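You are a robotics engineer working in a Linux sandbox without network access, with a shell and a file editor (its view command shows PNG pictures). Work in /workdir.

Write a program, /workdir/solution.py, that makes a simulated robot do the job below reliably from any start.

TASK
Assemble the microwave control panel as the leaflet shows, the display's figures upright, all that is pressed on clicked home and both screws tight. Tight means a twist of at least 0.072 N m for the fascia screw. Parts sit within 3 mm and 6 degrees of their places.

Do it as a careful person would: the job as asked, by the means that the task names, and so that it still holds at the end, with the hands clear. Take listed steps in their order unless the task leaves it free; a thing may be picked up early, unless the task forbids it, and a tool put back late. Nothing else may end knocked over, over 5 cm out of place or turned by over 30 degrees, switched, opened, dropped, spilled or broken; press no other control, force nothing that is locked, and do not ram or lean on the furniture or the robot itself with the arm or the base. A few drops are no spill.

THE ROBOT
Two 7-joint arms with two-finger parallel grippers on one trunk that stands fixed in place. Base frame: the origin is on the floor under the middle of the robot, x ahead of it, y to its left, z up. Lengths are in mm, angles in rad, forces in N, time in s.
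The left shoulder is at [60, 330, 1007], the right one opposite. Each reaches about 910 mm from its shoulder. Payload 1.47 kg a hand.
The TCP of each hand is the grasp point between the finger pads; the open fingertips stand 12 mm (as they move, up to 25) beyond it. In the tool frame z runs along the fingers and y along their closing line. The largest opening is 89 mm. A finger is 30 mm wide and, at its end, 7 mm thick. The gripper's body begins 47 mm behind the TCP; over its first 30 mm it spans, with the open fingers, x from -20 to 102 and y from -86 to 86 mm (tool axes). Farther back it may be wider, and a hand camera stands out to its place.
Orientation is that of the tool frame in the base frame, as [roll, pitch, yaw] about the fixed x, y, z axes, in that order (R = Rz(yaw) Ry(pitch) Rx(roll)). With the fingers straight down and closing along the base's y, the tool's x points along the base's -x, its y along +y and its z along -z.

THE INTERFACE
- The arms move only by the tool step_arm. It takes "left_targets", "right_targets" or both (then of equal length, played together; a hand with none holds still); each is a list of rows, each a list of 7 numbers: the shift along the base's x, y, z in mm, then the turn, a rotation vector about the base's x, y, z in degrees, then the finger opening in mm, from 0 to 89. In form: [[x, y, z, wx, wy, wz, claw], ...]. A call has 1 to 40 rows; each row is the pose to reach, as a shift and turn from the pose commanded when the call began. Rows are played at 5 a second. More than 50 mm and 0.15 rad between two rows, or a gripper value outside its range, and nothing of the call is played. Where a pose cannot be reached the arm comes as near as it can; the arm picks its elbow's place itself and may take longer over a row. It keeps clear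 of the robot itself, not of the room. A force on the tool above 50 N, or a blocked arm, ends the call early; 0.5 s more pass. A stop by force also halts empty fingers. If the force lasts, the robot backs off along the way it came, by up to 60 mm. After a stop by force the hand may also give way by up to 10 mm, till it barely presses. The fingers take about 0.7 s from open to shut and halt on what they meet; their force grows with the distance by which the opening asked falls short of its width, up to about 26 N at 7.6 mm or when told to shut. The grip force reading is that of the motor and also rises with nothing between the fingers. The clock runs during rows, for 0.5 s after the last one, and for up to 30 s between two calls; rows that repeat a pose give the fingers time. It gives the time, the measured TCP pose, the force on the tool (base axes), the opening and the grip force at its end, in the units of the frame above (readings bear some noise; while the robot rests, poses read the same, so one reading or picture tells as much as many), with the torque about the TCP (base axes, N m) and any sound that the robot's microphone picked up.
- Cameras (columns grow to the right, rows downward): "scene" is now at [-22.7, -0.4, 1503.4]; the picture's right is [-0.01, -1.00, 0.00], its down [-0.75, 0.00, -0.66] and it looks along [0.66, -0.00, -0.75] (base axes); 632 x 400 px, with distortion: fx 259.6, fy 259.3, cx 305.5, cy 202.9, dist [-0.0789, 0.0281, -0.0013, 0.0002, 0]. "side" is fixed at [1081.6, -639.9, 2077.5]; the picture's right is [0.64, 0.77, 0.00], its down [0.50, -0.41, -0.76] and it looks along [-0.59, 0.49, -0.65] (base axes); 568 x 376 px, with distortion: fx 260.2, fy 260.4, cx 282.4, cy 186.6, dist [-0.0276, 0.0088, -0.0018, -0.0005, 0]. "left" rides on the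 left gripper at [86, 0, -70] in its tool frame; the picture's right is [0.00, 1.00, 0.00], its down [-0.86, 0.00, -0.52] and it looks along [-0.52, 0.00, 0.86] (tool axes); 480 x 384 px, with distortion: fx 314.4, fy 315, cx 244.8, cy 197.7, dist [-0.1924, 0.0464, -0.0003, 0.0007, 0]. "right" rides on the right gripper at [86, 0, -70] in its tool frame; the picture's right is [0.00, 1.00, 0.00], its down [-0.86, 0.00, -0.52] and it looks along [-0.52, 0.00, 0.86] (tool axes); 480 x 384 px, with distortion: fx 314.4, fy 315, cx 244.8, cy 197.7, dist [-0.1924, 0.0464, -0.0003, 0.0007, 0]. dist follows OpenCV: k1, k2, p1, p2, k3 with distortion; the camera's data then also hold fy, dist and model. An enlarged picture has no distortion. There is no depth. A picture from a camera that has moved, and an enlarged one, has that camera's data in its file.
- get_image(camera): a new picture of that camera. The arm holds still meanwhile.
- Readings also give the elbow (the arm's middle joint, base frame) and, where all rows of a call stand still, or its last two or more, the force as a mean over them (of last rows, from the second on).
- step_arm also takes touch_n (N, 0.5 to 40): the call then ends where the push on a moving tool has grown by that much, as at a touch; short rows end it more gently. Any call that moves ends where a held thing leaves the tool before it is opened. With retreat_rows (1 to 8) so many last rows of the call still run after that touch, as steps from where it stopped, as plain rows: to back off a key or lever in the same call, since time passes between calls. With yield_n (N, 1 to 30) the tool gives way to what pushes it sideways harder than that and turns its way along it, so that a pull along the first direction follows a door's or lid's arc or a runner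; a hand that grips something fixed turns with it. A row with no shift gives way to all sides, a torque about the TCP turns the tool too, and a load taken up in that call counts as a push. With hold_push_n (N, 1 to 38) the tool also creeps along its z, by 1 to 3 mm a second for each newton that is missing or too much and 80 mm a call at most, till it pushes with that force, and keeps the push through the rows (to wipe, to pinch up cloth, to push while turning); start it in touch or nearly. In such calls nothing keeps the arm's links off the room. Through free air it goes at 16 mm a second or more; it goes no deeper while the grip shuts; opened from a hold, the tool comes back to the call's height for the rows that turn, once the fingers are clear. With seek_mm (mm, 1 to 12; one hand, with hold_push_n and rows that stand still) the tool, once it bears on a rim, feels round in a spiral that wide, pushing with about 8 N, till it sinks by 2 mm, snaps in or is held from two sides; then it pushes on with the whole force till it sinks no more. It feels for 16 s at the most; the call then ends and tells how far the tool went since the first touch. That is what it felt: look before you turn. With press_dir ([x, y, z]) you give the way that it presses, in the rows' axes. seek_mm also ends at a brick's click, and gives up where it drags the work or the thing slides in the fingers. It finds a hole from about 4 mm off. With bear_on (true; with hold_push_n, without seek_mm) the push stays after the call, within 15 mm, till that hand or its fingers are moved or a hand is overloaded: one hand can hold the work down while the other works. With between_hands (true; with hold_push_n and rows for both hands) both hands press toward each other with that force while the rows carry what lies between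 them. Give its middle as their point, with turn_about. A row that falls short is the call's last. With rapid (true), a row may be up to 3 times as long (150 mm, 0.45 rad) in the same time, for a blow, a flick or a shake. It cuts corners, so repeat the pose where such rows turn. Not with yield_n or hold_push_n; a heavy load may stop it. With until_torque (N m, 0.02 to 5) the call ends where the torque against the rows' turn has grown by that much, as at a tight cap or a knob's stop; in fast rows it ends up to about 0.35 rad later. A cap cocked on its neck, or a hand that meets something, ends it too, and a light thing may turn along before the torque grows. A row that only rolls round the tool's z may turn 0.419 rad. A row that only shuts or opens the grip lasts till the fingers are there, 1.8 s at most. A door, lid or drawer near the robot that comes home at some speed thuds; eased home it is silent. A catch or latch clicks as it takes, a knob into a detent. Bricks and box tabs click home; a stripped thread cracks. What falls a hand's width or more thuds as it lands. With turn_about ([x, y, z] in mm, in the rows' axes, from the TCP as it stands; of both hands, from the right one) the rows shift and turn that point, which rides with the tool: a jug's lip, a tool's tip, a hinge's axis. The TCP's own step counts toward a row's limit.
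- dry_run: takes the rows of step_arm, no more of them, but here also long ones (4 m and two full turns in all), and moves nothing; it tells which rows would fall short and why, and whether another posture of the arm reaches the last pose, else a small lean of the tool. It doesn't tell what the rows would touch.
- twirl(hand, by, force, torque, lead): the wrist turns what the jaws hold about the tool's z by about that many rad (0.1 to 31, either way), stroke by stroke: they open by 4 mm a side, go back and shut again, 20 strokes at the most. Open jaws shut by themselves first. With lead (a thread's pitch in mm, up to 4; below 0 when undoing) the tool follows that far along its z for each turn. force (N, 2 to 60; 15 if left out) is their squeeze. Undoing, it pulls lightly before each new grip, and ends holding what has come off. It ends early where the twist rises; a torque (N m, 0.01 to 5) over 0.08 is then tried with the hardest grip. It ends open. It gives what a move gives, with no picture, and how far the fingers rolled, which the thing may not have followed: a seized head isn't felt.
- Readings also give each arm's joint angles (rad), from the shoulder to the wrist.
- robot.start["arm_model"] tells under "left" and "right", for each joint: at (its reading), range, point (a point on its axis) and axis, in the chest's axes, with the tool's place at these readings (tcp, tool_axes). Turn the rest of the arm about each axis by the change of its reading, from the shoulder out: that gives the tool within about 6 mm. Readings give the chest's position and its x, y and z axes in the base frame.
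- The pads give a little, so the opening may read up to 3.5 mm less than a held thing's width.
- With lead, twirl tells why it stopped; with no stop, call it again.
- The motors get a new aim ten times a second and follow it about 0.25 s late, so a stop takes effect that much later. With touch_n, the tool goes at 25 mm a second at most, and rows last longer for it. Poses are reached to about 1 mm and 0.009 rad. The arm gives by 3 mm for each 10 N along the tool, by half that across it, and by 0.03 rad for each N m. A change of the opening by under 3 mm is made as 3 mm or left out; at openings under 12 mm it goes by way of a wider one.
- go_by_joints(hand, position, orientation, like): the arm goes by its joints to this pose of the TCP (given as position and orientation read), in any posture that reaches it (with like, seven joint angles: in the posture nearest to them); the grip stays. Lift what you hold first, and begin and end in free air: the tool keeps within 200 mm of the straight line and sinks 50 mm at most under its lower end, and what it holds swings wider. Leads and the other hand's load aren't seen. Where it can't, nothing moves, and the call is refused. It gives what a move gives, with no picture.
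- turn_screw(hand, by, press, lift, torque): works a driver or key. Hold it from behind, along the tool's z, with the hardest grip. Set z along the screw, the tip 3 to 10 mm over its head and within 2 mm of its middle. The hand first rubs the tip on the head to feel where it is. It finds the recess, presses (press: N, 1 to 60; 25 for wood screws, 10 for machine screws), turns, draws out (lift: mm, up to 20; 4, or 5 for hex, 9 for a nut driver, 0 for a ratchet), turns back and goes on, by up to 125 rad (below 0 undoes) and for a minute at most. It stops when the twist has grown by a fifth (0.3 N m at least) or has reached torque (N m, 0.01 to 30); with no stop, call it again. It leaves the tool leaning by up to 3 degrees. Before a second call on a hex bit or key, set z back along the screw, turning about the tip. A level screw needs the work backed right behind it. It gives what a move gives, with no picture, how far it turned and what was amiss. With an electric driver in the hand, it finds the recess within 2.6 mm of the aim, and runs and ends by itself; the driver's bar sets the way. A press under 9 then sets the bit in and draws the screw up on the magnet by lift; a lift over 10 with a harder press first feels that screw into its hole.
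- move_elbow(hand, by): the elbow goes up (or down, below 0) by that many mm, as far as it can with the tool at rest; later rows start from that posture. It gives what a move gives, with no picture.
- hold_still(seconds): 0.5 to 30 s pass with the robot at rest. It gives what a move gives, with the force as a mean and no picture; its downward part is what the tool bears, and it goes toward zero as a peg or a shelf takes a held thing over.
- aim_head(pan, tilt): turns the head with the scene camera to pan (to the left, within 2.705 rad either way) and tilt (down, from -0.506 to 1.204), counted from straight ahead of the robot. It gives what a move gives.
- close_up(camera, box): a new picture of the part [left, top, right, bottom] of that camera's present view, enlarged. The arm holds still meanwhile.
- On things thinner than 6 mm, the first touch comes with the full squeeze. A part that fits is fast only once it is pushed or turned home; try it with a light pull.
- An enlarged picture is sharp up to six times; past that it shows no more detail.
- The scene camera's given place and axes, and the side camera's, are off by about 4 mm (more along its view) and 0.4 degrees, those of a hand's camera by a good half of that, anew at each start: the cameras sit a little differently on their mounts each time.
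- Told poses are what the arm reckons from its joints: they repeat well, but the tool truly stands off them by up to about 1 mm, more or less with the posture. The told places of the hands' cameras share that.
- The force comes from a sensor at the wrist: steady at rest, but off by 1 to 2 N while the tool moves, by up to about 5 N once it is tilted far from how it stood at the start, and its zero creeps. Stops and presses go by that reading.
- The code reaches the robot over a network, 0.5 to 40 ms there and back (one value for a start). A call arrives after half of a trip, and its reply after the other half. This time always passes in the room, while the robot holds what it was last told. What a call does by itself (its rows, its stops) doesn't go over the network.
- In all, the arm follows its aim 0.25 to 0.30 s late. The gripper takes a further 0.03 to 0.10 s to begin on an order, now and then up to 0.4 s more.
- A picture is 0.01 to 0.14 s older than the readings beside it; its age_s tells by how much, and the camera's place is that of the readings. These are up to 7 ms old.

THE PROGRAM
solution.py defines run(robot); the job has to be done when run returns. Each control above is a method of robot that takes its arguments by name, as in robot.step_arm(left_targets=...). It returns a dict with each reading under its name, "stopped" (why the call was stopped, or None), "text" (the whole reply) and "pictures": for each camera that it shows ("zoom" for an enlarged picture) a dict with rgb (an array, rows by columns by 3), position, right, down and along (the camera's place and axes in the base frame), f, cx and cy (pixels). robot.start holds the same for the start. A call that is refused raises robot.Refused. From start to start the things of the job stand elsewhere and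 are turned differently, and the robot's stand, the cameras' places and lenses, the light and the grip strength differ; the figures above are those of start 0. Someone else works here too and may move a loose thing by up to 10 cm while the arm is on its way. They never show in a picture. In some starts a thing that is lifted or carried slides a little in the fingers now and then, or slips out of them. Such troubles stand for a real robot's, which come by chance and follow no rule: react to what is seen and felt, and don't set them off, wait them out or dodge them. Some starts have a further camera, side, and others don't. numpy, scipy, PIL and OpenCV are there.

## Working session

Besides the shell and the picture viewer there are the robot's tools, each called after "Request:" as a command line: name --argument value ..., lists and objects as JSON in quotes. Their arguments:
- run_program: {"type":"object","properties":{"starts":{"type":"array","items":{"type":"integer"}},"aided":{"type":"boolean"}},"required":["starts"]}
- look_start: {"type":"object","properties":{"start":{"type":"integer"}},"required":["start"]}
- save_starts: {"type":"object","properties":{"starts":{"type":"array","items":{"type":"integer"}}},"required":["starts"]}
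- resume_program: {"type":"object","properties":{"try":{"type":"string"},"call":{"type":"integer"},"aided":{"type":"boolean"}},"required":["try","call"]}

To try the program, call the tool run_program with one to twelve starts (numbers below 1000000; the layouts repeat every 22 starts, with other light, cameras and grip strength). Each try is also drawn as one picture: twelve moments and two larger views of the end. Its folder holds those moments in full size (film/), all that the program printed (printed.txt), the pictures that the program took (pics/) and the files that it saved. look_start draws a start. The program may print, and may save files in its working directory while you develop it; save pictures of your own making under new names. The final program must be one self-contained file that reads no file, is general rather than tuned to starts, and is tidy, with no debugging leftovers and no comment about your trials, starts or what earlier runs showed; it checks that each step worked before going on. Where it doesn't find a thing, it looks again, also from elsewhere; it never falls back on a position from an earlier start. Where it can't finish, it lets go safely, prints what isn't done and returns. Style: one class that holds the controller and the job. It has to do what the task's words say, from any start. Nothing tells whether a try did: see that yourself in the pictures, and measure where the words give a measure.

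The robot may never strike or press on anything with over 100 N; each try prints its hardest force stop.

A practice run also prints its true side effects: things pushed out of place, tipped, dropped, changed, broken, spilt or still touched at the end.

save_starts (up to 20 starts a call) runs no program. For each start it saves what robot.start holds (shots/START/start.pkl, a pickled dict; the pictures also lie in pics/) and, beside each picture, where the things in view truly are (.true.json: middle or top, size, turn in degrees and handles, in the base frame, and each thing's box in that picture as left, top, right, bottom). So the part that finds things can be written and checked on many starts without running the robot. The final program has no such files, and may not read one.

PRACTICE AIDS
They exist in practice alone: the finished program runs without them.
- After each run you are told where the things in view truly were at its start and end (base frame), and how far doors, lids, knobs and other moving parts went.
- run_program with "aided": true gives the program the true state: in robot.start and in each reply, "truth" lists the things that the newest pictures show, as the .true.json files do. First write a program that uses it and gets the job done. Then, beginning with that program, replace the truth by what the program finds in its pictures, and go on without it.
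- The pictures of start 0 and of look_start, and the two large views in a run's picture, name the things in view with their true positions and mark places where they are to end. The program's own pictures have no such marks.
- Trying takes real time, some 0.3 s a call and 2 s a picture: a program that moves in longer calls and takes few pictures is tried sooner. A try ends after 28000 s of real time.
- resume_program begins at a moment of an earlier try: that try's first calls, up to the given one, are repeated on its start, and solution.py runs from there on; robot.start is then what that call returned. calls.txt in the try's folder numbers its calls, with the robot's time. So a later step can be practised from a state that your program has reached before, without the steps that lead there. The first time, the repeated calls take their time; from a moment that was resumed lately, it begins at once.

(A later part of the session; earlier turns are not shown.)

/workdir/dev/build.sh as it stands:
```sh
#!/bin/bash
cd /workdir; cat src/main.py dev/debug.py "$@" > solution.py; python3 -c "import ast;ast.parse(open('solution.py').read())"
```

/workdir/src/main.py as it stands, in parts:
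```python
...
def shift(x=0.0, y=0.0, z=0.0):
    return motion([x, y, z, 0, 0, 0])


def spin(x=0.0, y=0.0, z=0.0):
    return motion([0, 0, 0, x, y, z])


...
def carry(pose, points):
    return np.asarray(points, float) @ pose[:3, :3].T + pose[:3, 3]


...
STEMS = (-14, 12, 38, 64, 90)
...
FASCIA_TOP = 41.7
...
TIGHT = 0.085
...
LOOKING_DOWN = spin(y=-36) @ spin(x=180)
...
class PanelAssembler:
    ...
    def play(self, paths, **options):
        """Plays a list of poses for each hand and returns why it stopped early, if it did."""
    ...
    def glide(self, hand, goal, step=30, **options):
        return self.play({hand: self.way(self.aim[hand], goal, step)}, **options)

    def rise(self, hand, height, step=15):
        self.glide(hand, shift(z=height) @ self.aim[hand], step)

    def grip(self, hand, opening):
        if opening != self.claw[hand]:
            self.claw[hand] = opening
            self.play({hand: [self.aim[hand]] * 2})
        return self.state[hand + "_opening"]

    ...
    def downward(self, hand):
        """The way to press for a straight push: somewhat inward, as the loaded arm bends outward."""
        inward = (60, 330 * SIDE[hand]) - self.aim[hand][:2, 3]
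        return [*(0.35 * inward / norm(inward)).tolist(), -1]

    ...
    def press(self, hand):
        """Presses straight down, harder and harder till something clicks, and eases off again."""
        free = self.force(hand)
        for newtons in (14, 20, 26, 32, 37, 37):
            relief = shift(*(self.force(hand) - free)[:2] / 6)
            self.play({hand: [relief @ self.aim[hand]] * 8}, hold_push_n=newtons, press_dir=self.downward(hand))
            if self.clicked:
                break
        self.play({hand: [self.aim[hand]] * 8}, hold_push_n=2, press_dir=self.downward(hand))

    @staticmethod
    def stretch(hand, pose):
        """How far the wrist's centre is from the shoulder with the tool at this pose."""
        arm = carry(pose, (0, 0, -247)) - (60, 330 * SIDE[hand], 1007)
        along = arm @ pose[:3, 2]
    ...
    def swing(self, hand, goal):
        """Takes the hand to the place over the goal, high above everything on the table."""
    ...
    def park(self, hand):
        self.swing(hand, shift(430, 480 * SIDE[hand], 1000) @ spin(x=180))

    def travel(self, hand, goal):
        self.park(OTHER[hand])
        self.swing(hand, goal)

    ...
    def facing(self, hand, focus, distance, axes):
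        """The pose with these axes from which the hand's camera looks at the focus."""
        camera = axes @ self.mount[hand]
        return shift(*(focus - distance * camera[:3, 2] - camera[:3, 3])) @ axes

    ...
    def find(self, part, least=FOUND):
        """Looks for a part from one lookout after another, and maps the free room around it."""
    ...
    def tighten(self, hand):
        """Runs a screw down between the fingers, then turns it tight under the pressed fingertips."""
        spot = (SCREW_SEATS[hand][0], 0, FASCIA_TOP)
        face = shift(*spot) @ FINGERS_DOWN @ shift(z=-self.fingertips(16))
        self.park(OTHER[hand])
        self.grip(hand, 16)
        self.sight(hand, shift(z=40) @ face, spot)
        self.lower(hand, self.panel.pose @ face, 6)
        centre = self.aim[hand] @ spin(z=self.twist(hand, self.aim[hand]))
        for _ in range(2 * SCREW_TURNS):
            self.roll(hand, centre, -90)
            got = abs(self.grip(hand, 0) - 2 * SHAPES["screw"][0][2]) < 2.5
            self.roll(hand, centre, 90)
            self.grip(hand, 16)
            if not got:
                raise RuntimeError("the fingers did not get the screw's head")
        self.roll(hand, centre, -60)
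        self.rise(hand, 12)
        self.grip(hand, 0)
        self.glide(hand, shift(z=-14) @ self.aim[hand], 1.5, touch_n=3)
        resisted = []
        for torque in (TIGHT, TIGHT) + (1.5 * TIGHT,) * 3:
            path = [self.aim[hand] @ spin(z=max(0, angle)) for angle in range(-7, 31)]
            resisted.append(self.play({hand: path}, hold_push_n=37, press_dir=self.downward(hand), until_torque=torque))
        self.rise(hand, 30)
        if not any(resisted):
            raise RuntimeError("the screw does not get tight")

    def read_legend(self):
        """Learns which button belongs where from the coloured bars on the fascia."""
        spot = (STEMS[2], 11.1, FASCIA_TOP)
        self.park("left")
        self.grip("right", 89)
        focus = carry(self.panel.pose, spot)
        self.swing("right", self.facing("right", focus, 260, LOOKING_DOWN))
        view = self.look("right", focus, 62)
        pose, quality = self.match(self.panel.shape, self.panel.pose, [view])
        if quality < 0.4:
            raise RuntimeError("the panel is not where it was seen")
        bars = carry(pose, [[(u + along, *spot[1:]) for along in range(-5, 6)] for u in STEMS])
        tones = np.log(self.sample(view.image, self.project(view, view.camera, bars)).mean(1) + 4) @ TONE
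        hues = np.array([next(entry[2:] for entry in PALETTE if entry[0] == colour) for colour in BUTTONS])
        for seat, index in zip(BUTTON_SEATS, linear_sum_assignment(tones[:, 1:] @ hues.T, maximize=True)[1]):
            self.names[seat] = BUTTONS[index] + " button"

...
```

Request:
resume_program --try "099_start64" --call 521 --aided true

```text
start 64: the program ran to its end; ended at 867 s after 34 calls; force stops 0; side effects: none; picture: runs/103_start64/film.png
truly, at the start (base frame, mm): panel housing middle [600.0, 36.0, 759.0], turned -79.0 degrees; panel circuit board middle [739.0, 58.0, 768.0], turned -98.0 degrees; panel fascia middle [836.0, 84.0, 755.0], turned -94.0 degrees; display module middle [638.0, 307.0, 751.0], turned -109.0 degrees; plug-in relay middle [741.0, 240.0, 748.0], turned -69.0 degrees; plug-in relay middle [574.0, 271.0, 748.0], turned -80.0 degrees; buzzer middle [722.0, 398.0, 747.0], turned -114.0 degrees; blue panel button middle [696.0, -129.0, 746.0], turned -87.0 degrees; yellow panel button middle [738.0, -131.0, 746.0], turned -94.0 degrees; white panel button middle [707.0, -289.0, 746.0], turned -115.0 degrees; red panel button middle [614.0, -208.0, 746.0], turned -94.0 degrees; green panel button middle [616.0, -255.0, 746.0], turned -90.0 degrees; panel knob middle [709.0, 326.0, 748.0], turned -56.0 degrees; panel knob middle [783.0, 292.0, 748.0], turned -57.0 degrees; fascia screw middle [729.0, -189.0, 757.0], turned -120.0 degrees; fascia screw middle [711.0, -220.0, 757.0], turned -120.0 degrees
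truly, at the end (base frame, mm): panel housing middle [600.0, 37.0, 759.0], turned -79.0 degrees; panel circuit board middle [600.0, 37.0, 774.0], turned -79.0 degrees; panel fascia middle [600.0, 37.0, 767.0], turned -79.0 degrees; display module middle [586.0, 106.0, 770.0], turned -79.0 degrees; blue panel button middle [696.0, -129.0, 746.0], turned -87.0 degrees; yellow panel button middle [738.0, -131.0, 746.0], turned -94.0 degrees; white panel button middle [707.0, -289.0, 746.0], turned -115.0 degrees; panel knob middle [709.0, 326.0, 748.0], turned -56.0 degrees; panel knob middle [783.0, 292.0, 748.0], turned -57.0 degrees; fascia screw middle [630.0, -118.0, 777.0], turned -141.0 degrees; fascia screw block middle [720.0, -204.0, 748.0], turned -120.0 degrees; board rest middle [739.0, 58.0, 745.0], turned -98.0 degrees; purple screwdriver middle [740.0, -362.0, 755.0], turned 6.0 degrees; leaflet middle [1014.0, 119.0, 873.0], turned -85.0 degrees
8] [-0.08, 0.15, 0.01] stopped in row 9 (
turn 802.5 [ 629.9 -117.8  809.9] [ 3.108 -0.012  1.393] [-1.2, -0.2, 3.8] [-0.07, 0.14, 0.0] stopped in row 11 
ease 804.6 [ 630.1 -117.7  809.9] [ 3.107 -0.014  1.393] [0.4, 0.4, 2.5] [-0.05, 0.12, 0.01] None
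rise 805.4 [ 629.9 -118.   818.8] [ 3.107 -0.014  1.393] [0.7, 0.6, 0.5] [-0.09, 0.1, 0.0] None
     {'name': 'fascia screw', 'centre': [630.0, -118.0, 777.0], 'yaw': -132.0, 'tilt': 0, 'foot_top_z': [768.0, 786.0]}
touch 809.4 [ 630.5 -118.2  809.8] [3.138e+00 3.000e-03 1.402e+00] [1.0, 0.6, 0.9] [-0.08, 0.11, 0.0] stopped in row 10 
turn 812.0 [ 630.3 -118.4  809.9] [ 3.112 -0.017  1.391] [-0.3, -0.3, 2.6] [-0.05, 0.14, 0.01] stopped in row 11 
ease 814.1 [ 630.6 -118.2  809.9] [ 3.11  -0.019  1.393] [0.4, 0.1, 2.7] [-0.04, 0.12, 0.0] None
rise 814.9 [ 630.2 -118.4  819. ] [ 3.11  -0.019  1.393] [1.0, 0.5, 0.1] [-0.08, 0.15, 0.0] None
     {'name': 'fascia screw', 'centre': [630.0, -118.0, 777.0], 'yaw': -133.0, 'tilt': 0, 'foot_top_z': [768.0, 786.0]}
touch 818.8 [ 630.9 -118.1  810.1] [ 3.142e+00 -2.000e-03  1.402e+00] [0.9, 0.3, 1.1] [-0.05, 0.14, 0.01] stopped in row 9 (
turn 831.4 [ 631.4 -118.5  809.4] [ 3.12  -0.031  0.885] [-0.6, -1.2, 38.8] [-0.21, 0.19, 0.05] None
ease 833.6 [ 630.8 -118.5  810. ] [-3.142  0.     0.883] [2.0, -0.9, 3.0] [-0.07, 0.12, 0.0] None
rise 834.3 [ 629.3 -117.8  819. ] [-3.14   0.     0.885] [1.0, 0.2, 0.4] [-0.03, 0.15, 0.01] None
touch 838.5 [ 631.  -118.3  810. ] [3.138 0.    1.398] [0.8, 0.4, 0.8] [-0.08, 0.13, 0.0] stopped in row 10 
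turn 841.2 [ 630.6 -118.4  810.1] [ 3.105 -0.016  1.368] [-1.2, -0.1, 4.3] [-0.11, 0.17, 0.02] stopped in row 11 
ease 843.4 [ 630.8 -118.2  810.1] [ 3.103 -0.015  1.37 ] [0.7, 0.3, 2.7] [-0.07, 0.14, 0.01] None
rise 844.2 [ 630.5 -118.4  818.7] [ 3.105 -0.016  1.37 ] [0.7, 0.1, 0.2] [-0.02, 0.11, 0.0] None
touch 848.3 [ 630.7 -117.5  810. ] [3.136e+00 2.000e-03 1.401e+00] [1.3, 0.5, 0.9] [-0.07, 0.2, 0.01] stopped in row 9 (
turn 861.2 [ 631.7 -118.2  809.6] [ 3.117 -0.031  0.883] [-2.0, -2.1, 41.2] [-0.18, 0.28, 0.08] None
ease 863.4 [ 630.5 -118.   810. ] [3.142 0.    0.881] [0.0, 0.0, 3.2] [-0.06, 0.16, -0.01] None
rise 864.1 [ 629.9 -118.1  819. ] [3.14  0.    0.881] [0.9, 0.5, 0.3] [-0.07, 0.13, 0.0] None
     {'name': 'fascia screw', 'centre': [630.0, -118.0, 777.0], 'yaw': -141.0, 'tilt': 0, 'foot_top_z': [768.0, 786.0]}
rise 866.7 [ 630.5 -117.7  849.7] [ 3.140e+00 -3.000e-03  1.407e+00] [1.1, 0.1, 0.3] [-0.01, 0.17, 0.01] None
```

```bash
cd /workdir; cut -c1-170 runs/103_start64/printed.txt
```

```text
     {'name': 'fascia screw', 'centre': [630.0, -118.0, 777.0], 'yaw': -132.0, 'tilt': 0, 'foot_top_z': [768.0, 786.0]}
touch 799.9 [ 630.2 -117.8  809.8] [3.14  0.    1.403] [1.1, 0.4, 0.8] [-0.08, 0.15, 0.01] stopped in row 9 (
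turn 802.5 [ 629.9 -117.8  809.9] [ 3.108 -0.012  1.393] [-1.2, -0.2, 3.8] [-0.07, 0.14, 0.0] stopped in row 11 
ease 804.6 [ 630.1 -117.7  809.9] [ 3.107 -0.014  1.393] [0.4, 0.4, 2.5] [-0.05, 0.12, 0.01] None
rise 805.4 [ 629.9 -118.   818.8] [ 3.107 -0.014  1.393] [0.7, 0.6, 0.5] [-0.09, 0.1, 0.0] None
     {'name': 'fascia screw', 'centre': [630.0, -118.0, 777.0], 'yaw': -132.0, 'tilt': 0, 'foot_top_z': [768.0, 786.0]}
touch 809.4 [ 630.5 -118.2  809.8] [3.138e+00 3.000e-03 1.402e+00] [1.0, 0.6, 0.9] [-0.08, 0.11, 0.0] stopped in row 10 
turn 812.0 [ 630.3 -118.4  809.9] [ 3.112 -0.017  1.391] [-0.3, -0.3, 2.6] [-0.05, 0.14, 0.01] stopped in row 11 
ease 814.1 [ 630.6 -118.2  809.9] [ 3.11  -0.019  1.393] [0.4, 0.1, 2.7] [-0.04, 0.12, 0.0] None
rise 814.9 [ 630.2 -118.4  819. ] [ 3.11  -0.019  1.393] [1.0, 0.5, 0.1] [-0.08, 0.15, 0.0] None
     {'name': 'fascia screw', 'centre': [630.0, -118.0, 777.0], 'yaw': -133.0, 'tilt': 0, 'foot_top_z': [768.0, 786.0]}
touch 818.8 [ 630.9 -118.1  810.1] [ 3.142e+00 -2.000e-03  1.402e+00] [0.9, 0.3, 1.1] [-0.05, 0.14, 0.01] stopped in row 9 (
turn 831.4 [ 631.4 -118.5  809.4] [ 3.12  -0.031  0.885] [-0.6, -1.2, 38.8] [-0.21, 0.19, 0.05] None
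ease 833.6 [ 630.8 -118.5  810. ] [-3.142  0.     0.883] [2.0, -0.9, 3.0] [-0.07, 0.12, 0.0] None
rise 834.3 [ 629.3 -117.8  819. ] [-3.14   0.     0.885] [1.0, 0.2, 0.4] [-0.03, 0.15, 0.01] None
touch 838.5 [ 631.  -118.3  810. ] [3.138 0.    1.398] [0.8, 0.4, 0.8] [-0.08, 0.13, 0.0] stopped in row 10 
turn 841.2 [ 630.6 -118.4  810.1] [ 3.105 -0.016  1.368] [-1.2, -0.1, 4.3] [-0.11, 0.17, 0.02] stopped in row 11 
ease 843.4 [ 630.8 -118.2  810.1] [ 3.103 -0.015  1.37 ] [0.7, 0.3, 2.7] [-0.07, 0.14, 0.01] None
rise 844.2 [ 630.5 -118.4  818.7] [ 3.105 -0.016  1.37 ] [0.7, 0.1, 0.2] [-0.02, 0.11, 0.0] None
touch 848.3 [ 630.7 -117.5  810. ] [3.136e+00 2.000e-03 1.401e+00] [1.3, 0.5, 0.9] [-0.07, 0.2, 0.01] stopped in row 9 (
turn 861.2 [ 631.7 -118.2  809.6] [ 3.117 -0.031  0.883] [-2.0, -2.1, 41.2] [-0.18, 0.28, 0.08] None
ease 863.4 [ 630.5 -118.   810. ] [3.142 0.    0.881] [0.0, 0.0, 3.2] [-0.06, 0.16, -0.01] None
rise 864.1 [ 629.9 -118.1  819. ] [3.14  0.    0.881] [0.9, 0.5, 0.3] [-0.07, 0.13, 0.0] None
     {'name': 'fascia screw', 'centre': [630.0, -118.0, 777.0], 'yaw': -141.0, 'tilt': 0, 'foot_top_z': [768.0, 786.0]}
rise 866.7 [ 630.5 -117.7  849.7] [ 3.140e+00 -3.000e-03  1.407e+00] [1.1, 0.1, 0.3] [-0.01, 0.17, 0.01] None
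```

```bash
cd /workdir; ls -la dev/e1[5-9].py dev/e2*.py 2>/dev/null; cat dev/e19.py | head -60; for d in runs/0[1-4]*; do if [ -f $d/solution.py ] && grep -q "until_torque\|twirl\|turn_screw" $d/solution.py && [ $(wc -l < $d/printed.txt) -gt 3 ]; then echo $d $(wc -l < $d/printed.txt) $(wc -l < $d/solution.py); fi; done | head -40
```

```text
-rw-r--r-- 1 agent agent  548 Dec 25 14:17 dev/e15.py
-rw-r--r-- 1 agent agent  337 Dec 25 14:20 dev/e16.py
-rw-r--r-- 1 agent agent  795 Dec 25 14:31 dev/e17.py
-rw-r--r-- 1 agent agent  997 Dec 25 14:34 dev/e18.py
-rw-r--r-- 1 agent agent 1131 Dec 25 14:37 dev/e19.py
-rw-r--r-- 1 agent agent 1674 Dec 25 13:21 dev/e2.py
-rw-r--r-- 1 agent agent  302 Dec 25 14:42 dev/e20.py
-rw-r--r-- 1 agent agent 1660 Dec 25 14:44 dev/e21.py
-rw-r--r-- 1 agent agent  983 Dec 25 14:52 dev/e22.py
def run(robot):
    b = B(robot); h = 'right'; b.claw = {'left': 0, 'right': 15}
    yaw = lambda: split(b.rot(h))[0]
    def sy():
        b.shot('x', h); return [t['yaw'] for t in b.T('screw') if t['centre'][0] < 650]
    def turn(steps, tq):
        y0 = yaw(); r = b.step(h, [[0, 0, 0, 0, 0, -a, b.claw[h]] for a in np.cumsum(steps)], **({'until_torque': tq} if tq else {}))
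        d = (y0 - yaw() + 180) % 360 - 180
        return round(d), bool(r['stopped']), b.s[h + '_torque'][2]
    def back(d):
        n = int(abs(d) // 20 + 1); b.step(h, [[0, 0, 0, 0, 0, d * i / n, b.claw[h]] for i in range(1, n + 1)])
    def go(steps, tq):
        b.grip(h, 0); r = turn(steps, tq); b.grip(h, 16); print('shut', steps[-1], tq, r, sy(), [x[:40] for x in b.extra()][1:]); back(r[0])
    for tq in (0.07, 0.08, 0.09, 0.1, 0.11, 0.12): go([3, 6, 8, 8, 8, 8, 8], tq)
    for tq in (0.09, 0.11, 0.13, 0.15): go([4, 9, 14, 19, 24, 24], tq)
    for tq in (0.03, 0.04, 0.05, 0.06, 0.07, 0.08): go([-3] * 10, tq)
    for i in range(3): go([-3, -6, -8, -8], 0)
    for tq in (0.02, 0.02, 0.03, 0.04, 0.05, 0.06, 0.07, 0.08): go([3] * 25, tq)
runs/017_start2 8 177
runs/019_start2 8 172
runs/020_start2 5 170
runs/023_start2 18 181
runs/024_start2 27 182
runs/028_start2 25 819
runs/029_start2 17 826
runs/030_start2 16 834
runs/032_start2 7 833
runs/033_start2 21 1033
runs/034_start2 21 1040
runs/035_start2 23 1042
runs/036_start2 6 1054
runs/037_start2 5 1054
runs/038_start2 16 1055
runs/041_start0 5 1061
runs/041_start1 5 1061
runs/041_start3 5 1061
runs/041_start4 5 1061
runs/042_start3 5 1062
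runs/042_start4 5 1062
runs/043_start3 17 1086
runs/044_start3 8 1080
runs/046_start3 15 1118
runs/047_start3 34 1118
runs/048_start3 14 1118
runs/049_start3 8 1115
```

```bash
cd /workdir; for d in 023 024; do echo "== $d"; cut -c1-150 runs/${d}_start2/printed.txt; done; for d in 028 029 030; do echo "== $d"; sed -n '/^def run/,$p' runs/${d}_start2/solution.py | tail -28 | cut -c1-190; cut -c1-130 runs/${d}_start2/printed.txt; done
```

```text
== 023
open 3 0.02 (45, False, -0.01)
open 3 0.04 (45, False, 0.0)
open 3 0.06 (45, False, 0.0)
open 15 0.02 (16, True, 0.01)
open 15 0.04 (45, False, -0.01)
open 15 0.06 (45, False, -0.01)
shut 8.7 3 0.04 (2, True, -0.01) [-117.0] [ 580.9 -124.7  808.4] ['taken']
shut 8.7 3 0.06 (1, True, -0.02) [-117.0] [ 580.9 -124.7  808.3] ['taken']
shut 8.7 3 0.08 (45, False, 0.02) [-118.0] [ 581.  -124.5  808.3] ['taken']
shut 8.7 3 0.1 (45, False, 0.04) [-119.0] [ 580.6 -124.6  808.3] ['taken']
shut 8.7 3 0.13 (45, False, 0.04) [-120.0] [ 580.8 -124.8  808.3] ['taken']
shut 8.7 3 0.17 (45, False, 0.0) [-121.0] [ 580.8 -124.3  808.4] ['taken']
shut 8.7 15 0.04 (0, True, 0.0) [-121.0] [ 580.7 -124.3  808.5] ['taken']
shut 8.7 15 0.06 (1, True, 0.0) [-121.0] [ 580.6 -124.3  808.3] ['taken']
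shut 8.7 15 0.08 (4, True, -0.01) [-121.0] [ 580.6 -124.5  808.3] ['taken']
shut 8.7 15 0.1 (4, True, 0.01) [-120.0] [ 580.7 -124.4  808.2] ['taken']
shut 8.7 15 0.13 (45, False, 0.01) [-120.0] [ 580.8 -124.3  808.2] ['taken']
shut 8.7 15 0.17 (45, False, -0.01) [-120.0] [ 580.2 -124.2  808.2] ['taken']
== 024
shut 8 0.07 (49, False, 0.04) [-118.0] []
shut 8 0.08 (49, False, 0.04) [-118.0] []
shut 8 0.09 (49, False, 0.02) [-119.0] []
shut 8 0.1 (49, False, 0.05) [-120.0] []
shut 8 0.11 (49, False, 0.05) [-120.0] []
shut 8 0.12 (49, False, 0.01) [-121.0] []
shut 24 0.09 (39, True, -0.02) [-119.0] []
shut 24 0.11 (94, False, 0.04) [-120.0] []
shut 24 0.13 (94, False, 0.04) [-121.0] []
shut 24 0.15 (94, False, 0.03) [-122.0] []
shut -3 0.03 (-1, True, 0.04) [-122.0] []
shut -3 0.04 (-1, True, 0.03) [-122.0] []
shut -3 0.05 (-6, True, 0.0) [-121.0] []
shut -3 0.06 (-6, True, 0.03) [-121.0] []
shut -3 0.07 (-7, True, 0.03) [-121.0] []
shut -3 0.08 (-10, True, 0.01) [-120.0] []
shut -8 0 (-25, False, -0.06) [-109.0] []
shut -8 0 (-25, False, 0.0) [-84.0] []
shut -8 0 (-25, False, -0.01) [-58.0] []
shut 3 0.02 (14, True, 0.0) [-72.0] []
shut 3 0.02 (19, True, -0.01) [-92.0] []
shut 3 0.03 (2, True, 0.0) [-93.0] []
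shut 3 0.04 (6, True, -0.01) [-99.0] []
shut 3 0.05 (2, True, 0.0) [-101.0] []
shut 3 0.06 (6, True, -0.03) [-106.0] []
shut 3 0.07 (10, True, -0.02) [-109.0] []
shut 3 0.08 (11, True, -0.02) [-109.0] []
== 028
        cv2.imwrite(f'm{s.n:03d}.jpg', np.hstack([s.overlay(v, shape, p) for v in views[:3]]))
        if KEEP: pickle.dump((shape, pose, [SimpleNamespace(**{**vars(v), 'image': v.image.astype(np.float16)}) for v in views], a, k, s.truth), open(f'm{s.n:03d}.pkl', 'wb'))
        return p, q
    def checkpoint(s, tag):
        pickle.dump({k: v for k, v in vars(s).items() if k not in ('robot', 'file', 'optics', 'state') and not callable(v)} | {'optics': s.optics}, open(f'cp{s.calls}.pkl', 'wb')); s.log('CH
def _wrap(name, show):
    def f(s, *a, **k):
        try: r = getattr(PanelAssembler, name)(s, *a, **k)
        except Exception as e:
            s.log('  FAIL', name, repr(e)[:200]); raise
        t = show(s, r, *a)
        if t is not None: s.log(' ', name, t)
        return r
    if hasattr(PanelAssembler, name): setattr(Dev, name, f)
def _tilt(T): return np.degrees(np.arccos(np.clip(-T[2, 2], -1, 1)))
_wrap('calibrate', lambda s, r, h: f'{h} {s.lens[h] * [1, 1, 1, 1, 1, 1, 100]} {_p(s.panel.pose)}')
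_wrap('find', lambda s, r, n, *a: f'{n} {_p(r.pose)}')
_wrap('is_upright', lambda s, r, *a: r)
_wrap('plan', lambda s, r, part, goal, *a: r and f'{r.hand} cost {r.cost:.1f} gap {r.gap:.1f} tilt {_tilt(r.grip):.0f} grip {_p(r.grip)} twist {s.twist(r.hand, part.pose @ r.offset @ r.grip)
_wrap('lower', lambda s, r, h, goal, *a: f'{r:.1f} err {_f(change(goal, s.pose(h)))} F {_f(s.force(h))}')
_wrap('push', lambda s, r, h, f: f'{f} {_f(s.pose(h)[:3, 3])} F {_f(s.force(h))}')
_wrap('grip', lambda s, r, h, o: f"{r} {s.state[h + '_grip_force']}" if o == 0 else None)
for _n in ('survey', 'lay', 'press_on', 'fit_fascia', 'tighten'): _wrap(_n, lambda s, r, *a, _n=_n: s.checkpoint(f'{_n} {a} real {_time.time() - s.t0:.0f}'))
def restore(robot, path):
    d = Dev(robot); vars(d).update(pickle.load(open(path, 'rb'))); d.t0 = _time.time(); return d
KEEP = False; CALLS0 = 0
def run(robot):
    Dev(robot).run()
Traceback (most recent call last):
  File "solution.py", line 819, in run
    Dev(robot).run()
    ~~~~~~~~~~~~~~^^
  File "solution.py", line 758, in run
    self.lay("board", BOARD_SEAT)
    ~~~~~~~~^^^^^^^^^^^^^^^^^^^^^
  File "solution.py", line 799, in f
    try: r = getattr(PanelAssembler, name)(s, *a, **k)
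             ~~~~~~~~~~~~~~~~~~~~~~~~~~~~~^^^^^^^^^^^^
  File "solution.py", line 720, in lay
    hand = self.fetch(name, seat)
  File "solution.py", line 694, in fetch
    part = self.find_screw() if name == "screw" else self.find(name)
                                                     ~~~~~~~~~^^^^^^
  File "solution.py", line 799, in f
    try: r = getattr(PanelAssembler, name)(s, *a, **k)
             ~~~~~~~~~~~~~~~~~~~~~~~~~~~~~^^^^^^^^^^^^
  File "solution.py", line 532, in find
    raise RuntimeError(f"the {name} is nowhere to be seen")
RuntimeError: the board is nowhere to be seen
== 029
        cv2.imwrite(f'm{s.n:03d}.jpg', np.hstack([s.overlay(v, shape, p) for v in views[:3]]))
        if KEEP: pickle.dump((shape, pose, [SimpleNamespace(**{**vars(v), 'image': v.image.astype(np.float16)}) for v in views], a, k, s.truth), open(f'm{s.n:03d}.pkl', 'wb'))
        return p, q
    def checkpoint(s, tag):
        pickle.dump({k: v for k, v in vars(s).items() if k not in ('robot', 'file', 'optics', 'state') and not callable(v)} | {'optics': s.optics}, open(f'cp{s.calls}.pkl', 'wb')); s.log('CH
def _wrap(name, show):
    def f(s, *a, **k):
        try: r = getattr(PanelAssembler, name)(s, *a, **k)
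        except Exception as e:
            s.log('  FAIL', name, repr(e)[:200]); raise
        t = show(s, r, *a)
        if t is not None: s.log(' ', name, t)
        return r
    if hasattr(PanelAssembler, name): setattr(Dev, name, f)
def _tilt(T): return np.degrees(np.arccos(np.clip(-T[2, 2], -1, 1)))
_wrap('calibrate', lambda s, r, h: f'{h} {s.lens[h] * [1, 1, 1, 1, 1, 1, 100]} {_p(s.panel.pose)}')
_wrap('find', lambda s, r, n, *a: f'{n} {_p(r.pose)}')
_wrap('is_upright', lambda s, r, *a: r)
_wrap('plan', lambda s, r, part, goal, *a: r and f'{r.hand} cost {r.cost:.1f} gap {r.gap:.1f} tilt {_tilt(r.grip):.0f} grip {_p(r.grip)} twist {s.twist(r.hand, part.pose @ r.offset @ r.grip)
_wrap('lower', lambda s, r, h, goal, *a: f'{r:.1f} err {_f(change(goal, s.pose(h)))} F {_f(s.force(h))}')
_wrap('push', lambda s, r, h, f: f'{f} {_f(s.pose(h)[:3, 3])} F {_f(s.force(h))}')
_wrap('grip', lambda s, r, h, o: f"{r} {s.state[h + '_grip_force']}" if o == 0 else None)
for _n in ('survey', 'lay', 'press_on', 'fit_fascia', 'tighten'): _wrap(_n, lambda s, r, *a, _n=_n: s.checkpoint(f'{_n} {a} real {_time.time() - s.t0:.0f}'))
def restore(robot, path):
    d = Dev(robot); vars(d).update(pickle.load(open(path, 'rb'))); d.t0 = _time.time(); return d
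KEEP = False; CALLS0 = 0
def run(robot):
    Dev(robot).run()
Traceback (most recent call last):
  File "solution.py", line 826, in run
    Dev(robot).run()
    ~~~~~~~~~~~~~~^^
  File "solution.py", line 765, in run
    self.lay("board", BOARD_SEAT)
    ~~~~~~~~^^^^^^^^^^^^^^^^^^^^^
  File "solution.py", line 806, in f
    try: r = getattr(PanelAssembler, name)(s, *a, **k)
             ~~~~~~~~~~~~~~~~~~~~~~~~~~~~~^^^^^^^^^^^^
  File "solution.py", line 734, in lay
    raise RuntimeError(f"the {name} does not go into its seat")
RuntimeError: the board does not go into its seat
== 030
        except Exception as e:
            s.log('  FAIL', name, repr(e)[:200]); raise
        t = show(s, r, *a)
        if t is not None: s.log(' ', name, t)
        return r
    if hasattr(PanelAssembler, name): setattr(Dev, name, f)
def _tilt(T): return np.degrees(np.arccos(np.clip(-T[2, 2], -1, 1)))
_wrap('calibrate', lambda s, r, h: f'{h} {s.lens[h] * [1, 1, 1, 1, 1, 1, 100]} {_p(s.panel.pose)}')
_wrap('find', lambda s, r, n, *a: f'{n} {_p(r.pose)}')
_wrap('is_upright', lambda s, r, *a: r)
_wrap('plan', lambda s, r, part, goal, *a: r and f'{r.hand} cost {r.cost:.1f} gap {r.gap:.1f} tilt {_tilt(r.grip):.0f} grip {_p(r.grip)} twist {s.twist(r.hand, part.pose @ r.offset @ r.grip)
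_wrap('lower', lambda s, r, h, goal, *a: f'{r:.1f} err {_f(change(goal, s.pose(h)))} F {_f(s.force(h))}')
_wrap('push', lambda s, r, h, f: f'{f} {_f(s.pose(h)[:3, 3])} F {_f(s.force(h))}')
_wrap('grip', lambda s, r, h, o: f"{r} {s.state[h + '_grip_force']}" if o == 0 else None)
for _n in ('survey', 'lay', 'press_on', 'fit_fascia', 'tighten'): _wrap(_n, lambda s, r, *a, _n=_n: s.checkpoint(f'{_n} {a} real {_time.time() - s.t0:.0f}'))
def restore(robot, path):
    d = Dev(robot); vars(d).update(pickle.load(open(path, 'rb'))); d.t0 = _time.time(); return d
KEEP = False; CALLS0 = 0
def run(robot):
    Dev(robot).run()
def run(robot):
    d = restore(robot, '/workdir/runs/029_start2/cp33.pkl'); d.aim = {h: d.pose(h) for h in SIDE}; d.claw['left'] = 0
    H = d.panel.pose; ims = []
    for e, axes in ((138, spin(25, 0) @ spin(z=90) @ spin(x=180)), (138, spin(0, -30) @ spin(x=180))):
        P = carry(H, (e, 14, 23)); d.swing('right', d.facing('right', P, 230, axes)); v = d.look('right', P, 14); ims.append(v.image)
    print(robot.start.get('truth'))
    cv2.imwrite('x.png', np.clip(np.hstack(ims)[:, :, ::-1], 0, 255).astype(np.uint8))
    print([t for t in d.truth if 'board' in t['name'] or 'housing' in t['name']])
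Traceback (most recent call last):
  File "solution.py", line 828, in run
    d = restore(robot, '/workdir/runs/029_start2/cp33.pkl'); d.aim = {h: d.pose(h) for h in SIDE}; d.claw['left'] = 0
  File "solution.py", line 823, in restore
    d = Dev(robot); vars(d).update(pickle.load(open(path, 'rb'))); d.t0 = _time.time(); return d
  File "solution.py", line 781, in __init__
    super().__init__(robot)
    ~~~~~~~~~~~~~~~~^^^^^^^
  File "solution.py", line 147, in __init__
    self.optics = {hand: robot.start["pictures"][hand] for hand in SIDE}
                         ~~~~~~~~~~~~~~~~~~~~~~~^^^^^^
KeyError: 'left'
```

```bash
cd /workdir; python3 - <<'EOF'
s = open('src/main.py').read()
def rep(a, b):
    global s
    assert s.count(a) == 1, a
    s = s.replace(a, b)
rep('''            if self.clicked:
                break
        self.play({hand: [self.aim[hand]] * 8}, hold_push_n=2, press_dir=self.downward(hand))
''', '''            if self.clicked:
                break
        self.ease(hand)

    def ease(self, hand):
        """Takes the load off after a hard push, so that the hand is again where it aims."""
        self.play({hand: [self.aim[hand]] * 8}, hold_push_n=2, press_dir=self.downward(hand))
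''')
rep('''        self.glide(hand, shift(z=-14) @ self.aim[hand], 1.5, touch_n=3)
        resisted = []
        for torque in (TIGHT, TIGHT) + (1.5 * TIGHT,) * 3:
            path = [self.aim[hand] @ spin(z=max(0, angle)) for angle in range(-7, 31)]
            resisted.append(self.play({hand: path}, hold_push_n=37, press_dir=self.downward(hand), until_torque=torque))
        self.rise(hand, 30)
''', '''        above, resisted = self.aim[hand], []
        for torque in (TIGHT, TIGHT) + (1.5 * TIGHT,) * 3:
            self.glide(hand, shift(z=-14) @ above, 1.5, touch_n=3)
            path = [self.aim[hand] @ spin(z=max(0, angle)) for angle in range(-7, 31)]
            resisted.append(self.play({hand: path}, hold_push_n=37, press_dir=self.downward(hand), until_torque=torque))
            self.ease(hand)
            self.rise(hand, 10)
            self.glide(hand, above)
        self.rise(hand, 20)
''')
rep('''        """Learns which button belongs where from the coloured bars on the fascia."""
        spot = (STEMS[2], 11.1, FASCIA_TOP)
        self.park("left")
        self.grip("right", 89)
        focus = carry(self.panel.pose, spot)
        self.swing("right", self.facing("right", focus, 260, LOOKING_DOWN))
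''', '''        """Learns which button belongs where from the coloured bars on the fascia. As the bars look alike in
        outline, the whole panel is measured first."""
        spot = (STEMS[2], 11.1, FASCIA_TOP)
        focus = carry(self.find(self.panel).pose, spot)
        self.travel("right", self.facing("right", focus, 260, LOOKING_DOWN))
        self.grip("right", 89)
''')
open('src/main.py', 'w').write(s)
EOF
awk 'length>120' src/main.py | wc -l; cp src/main.py solution.py; python3 -m py_compile solution.py && echo ok
```

```text
0
ok
```

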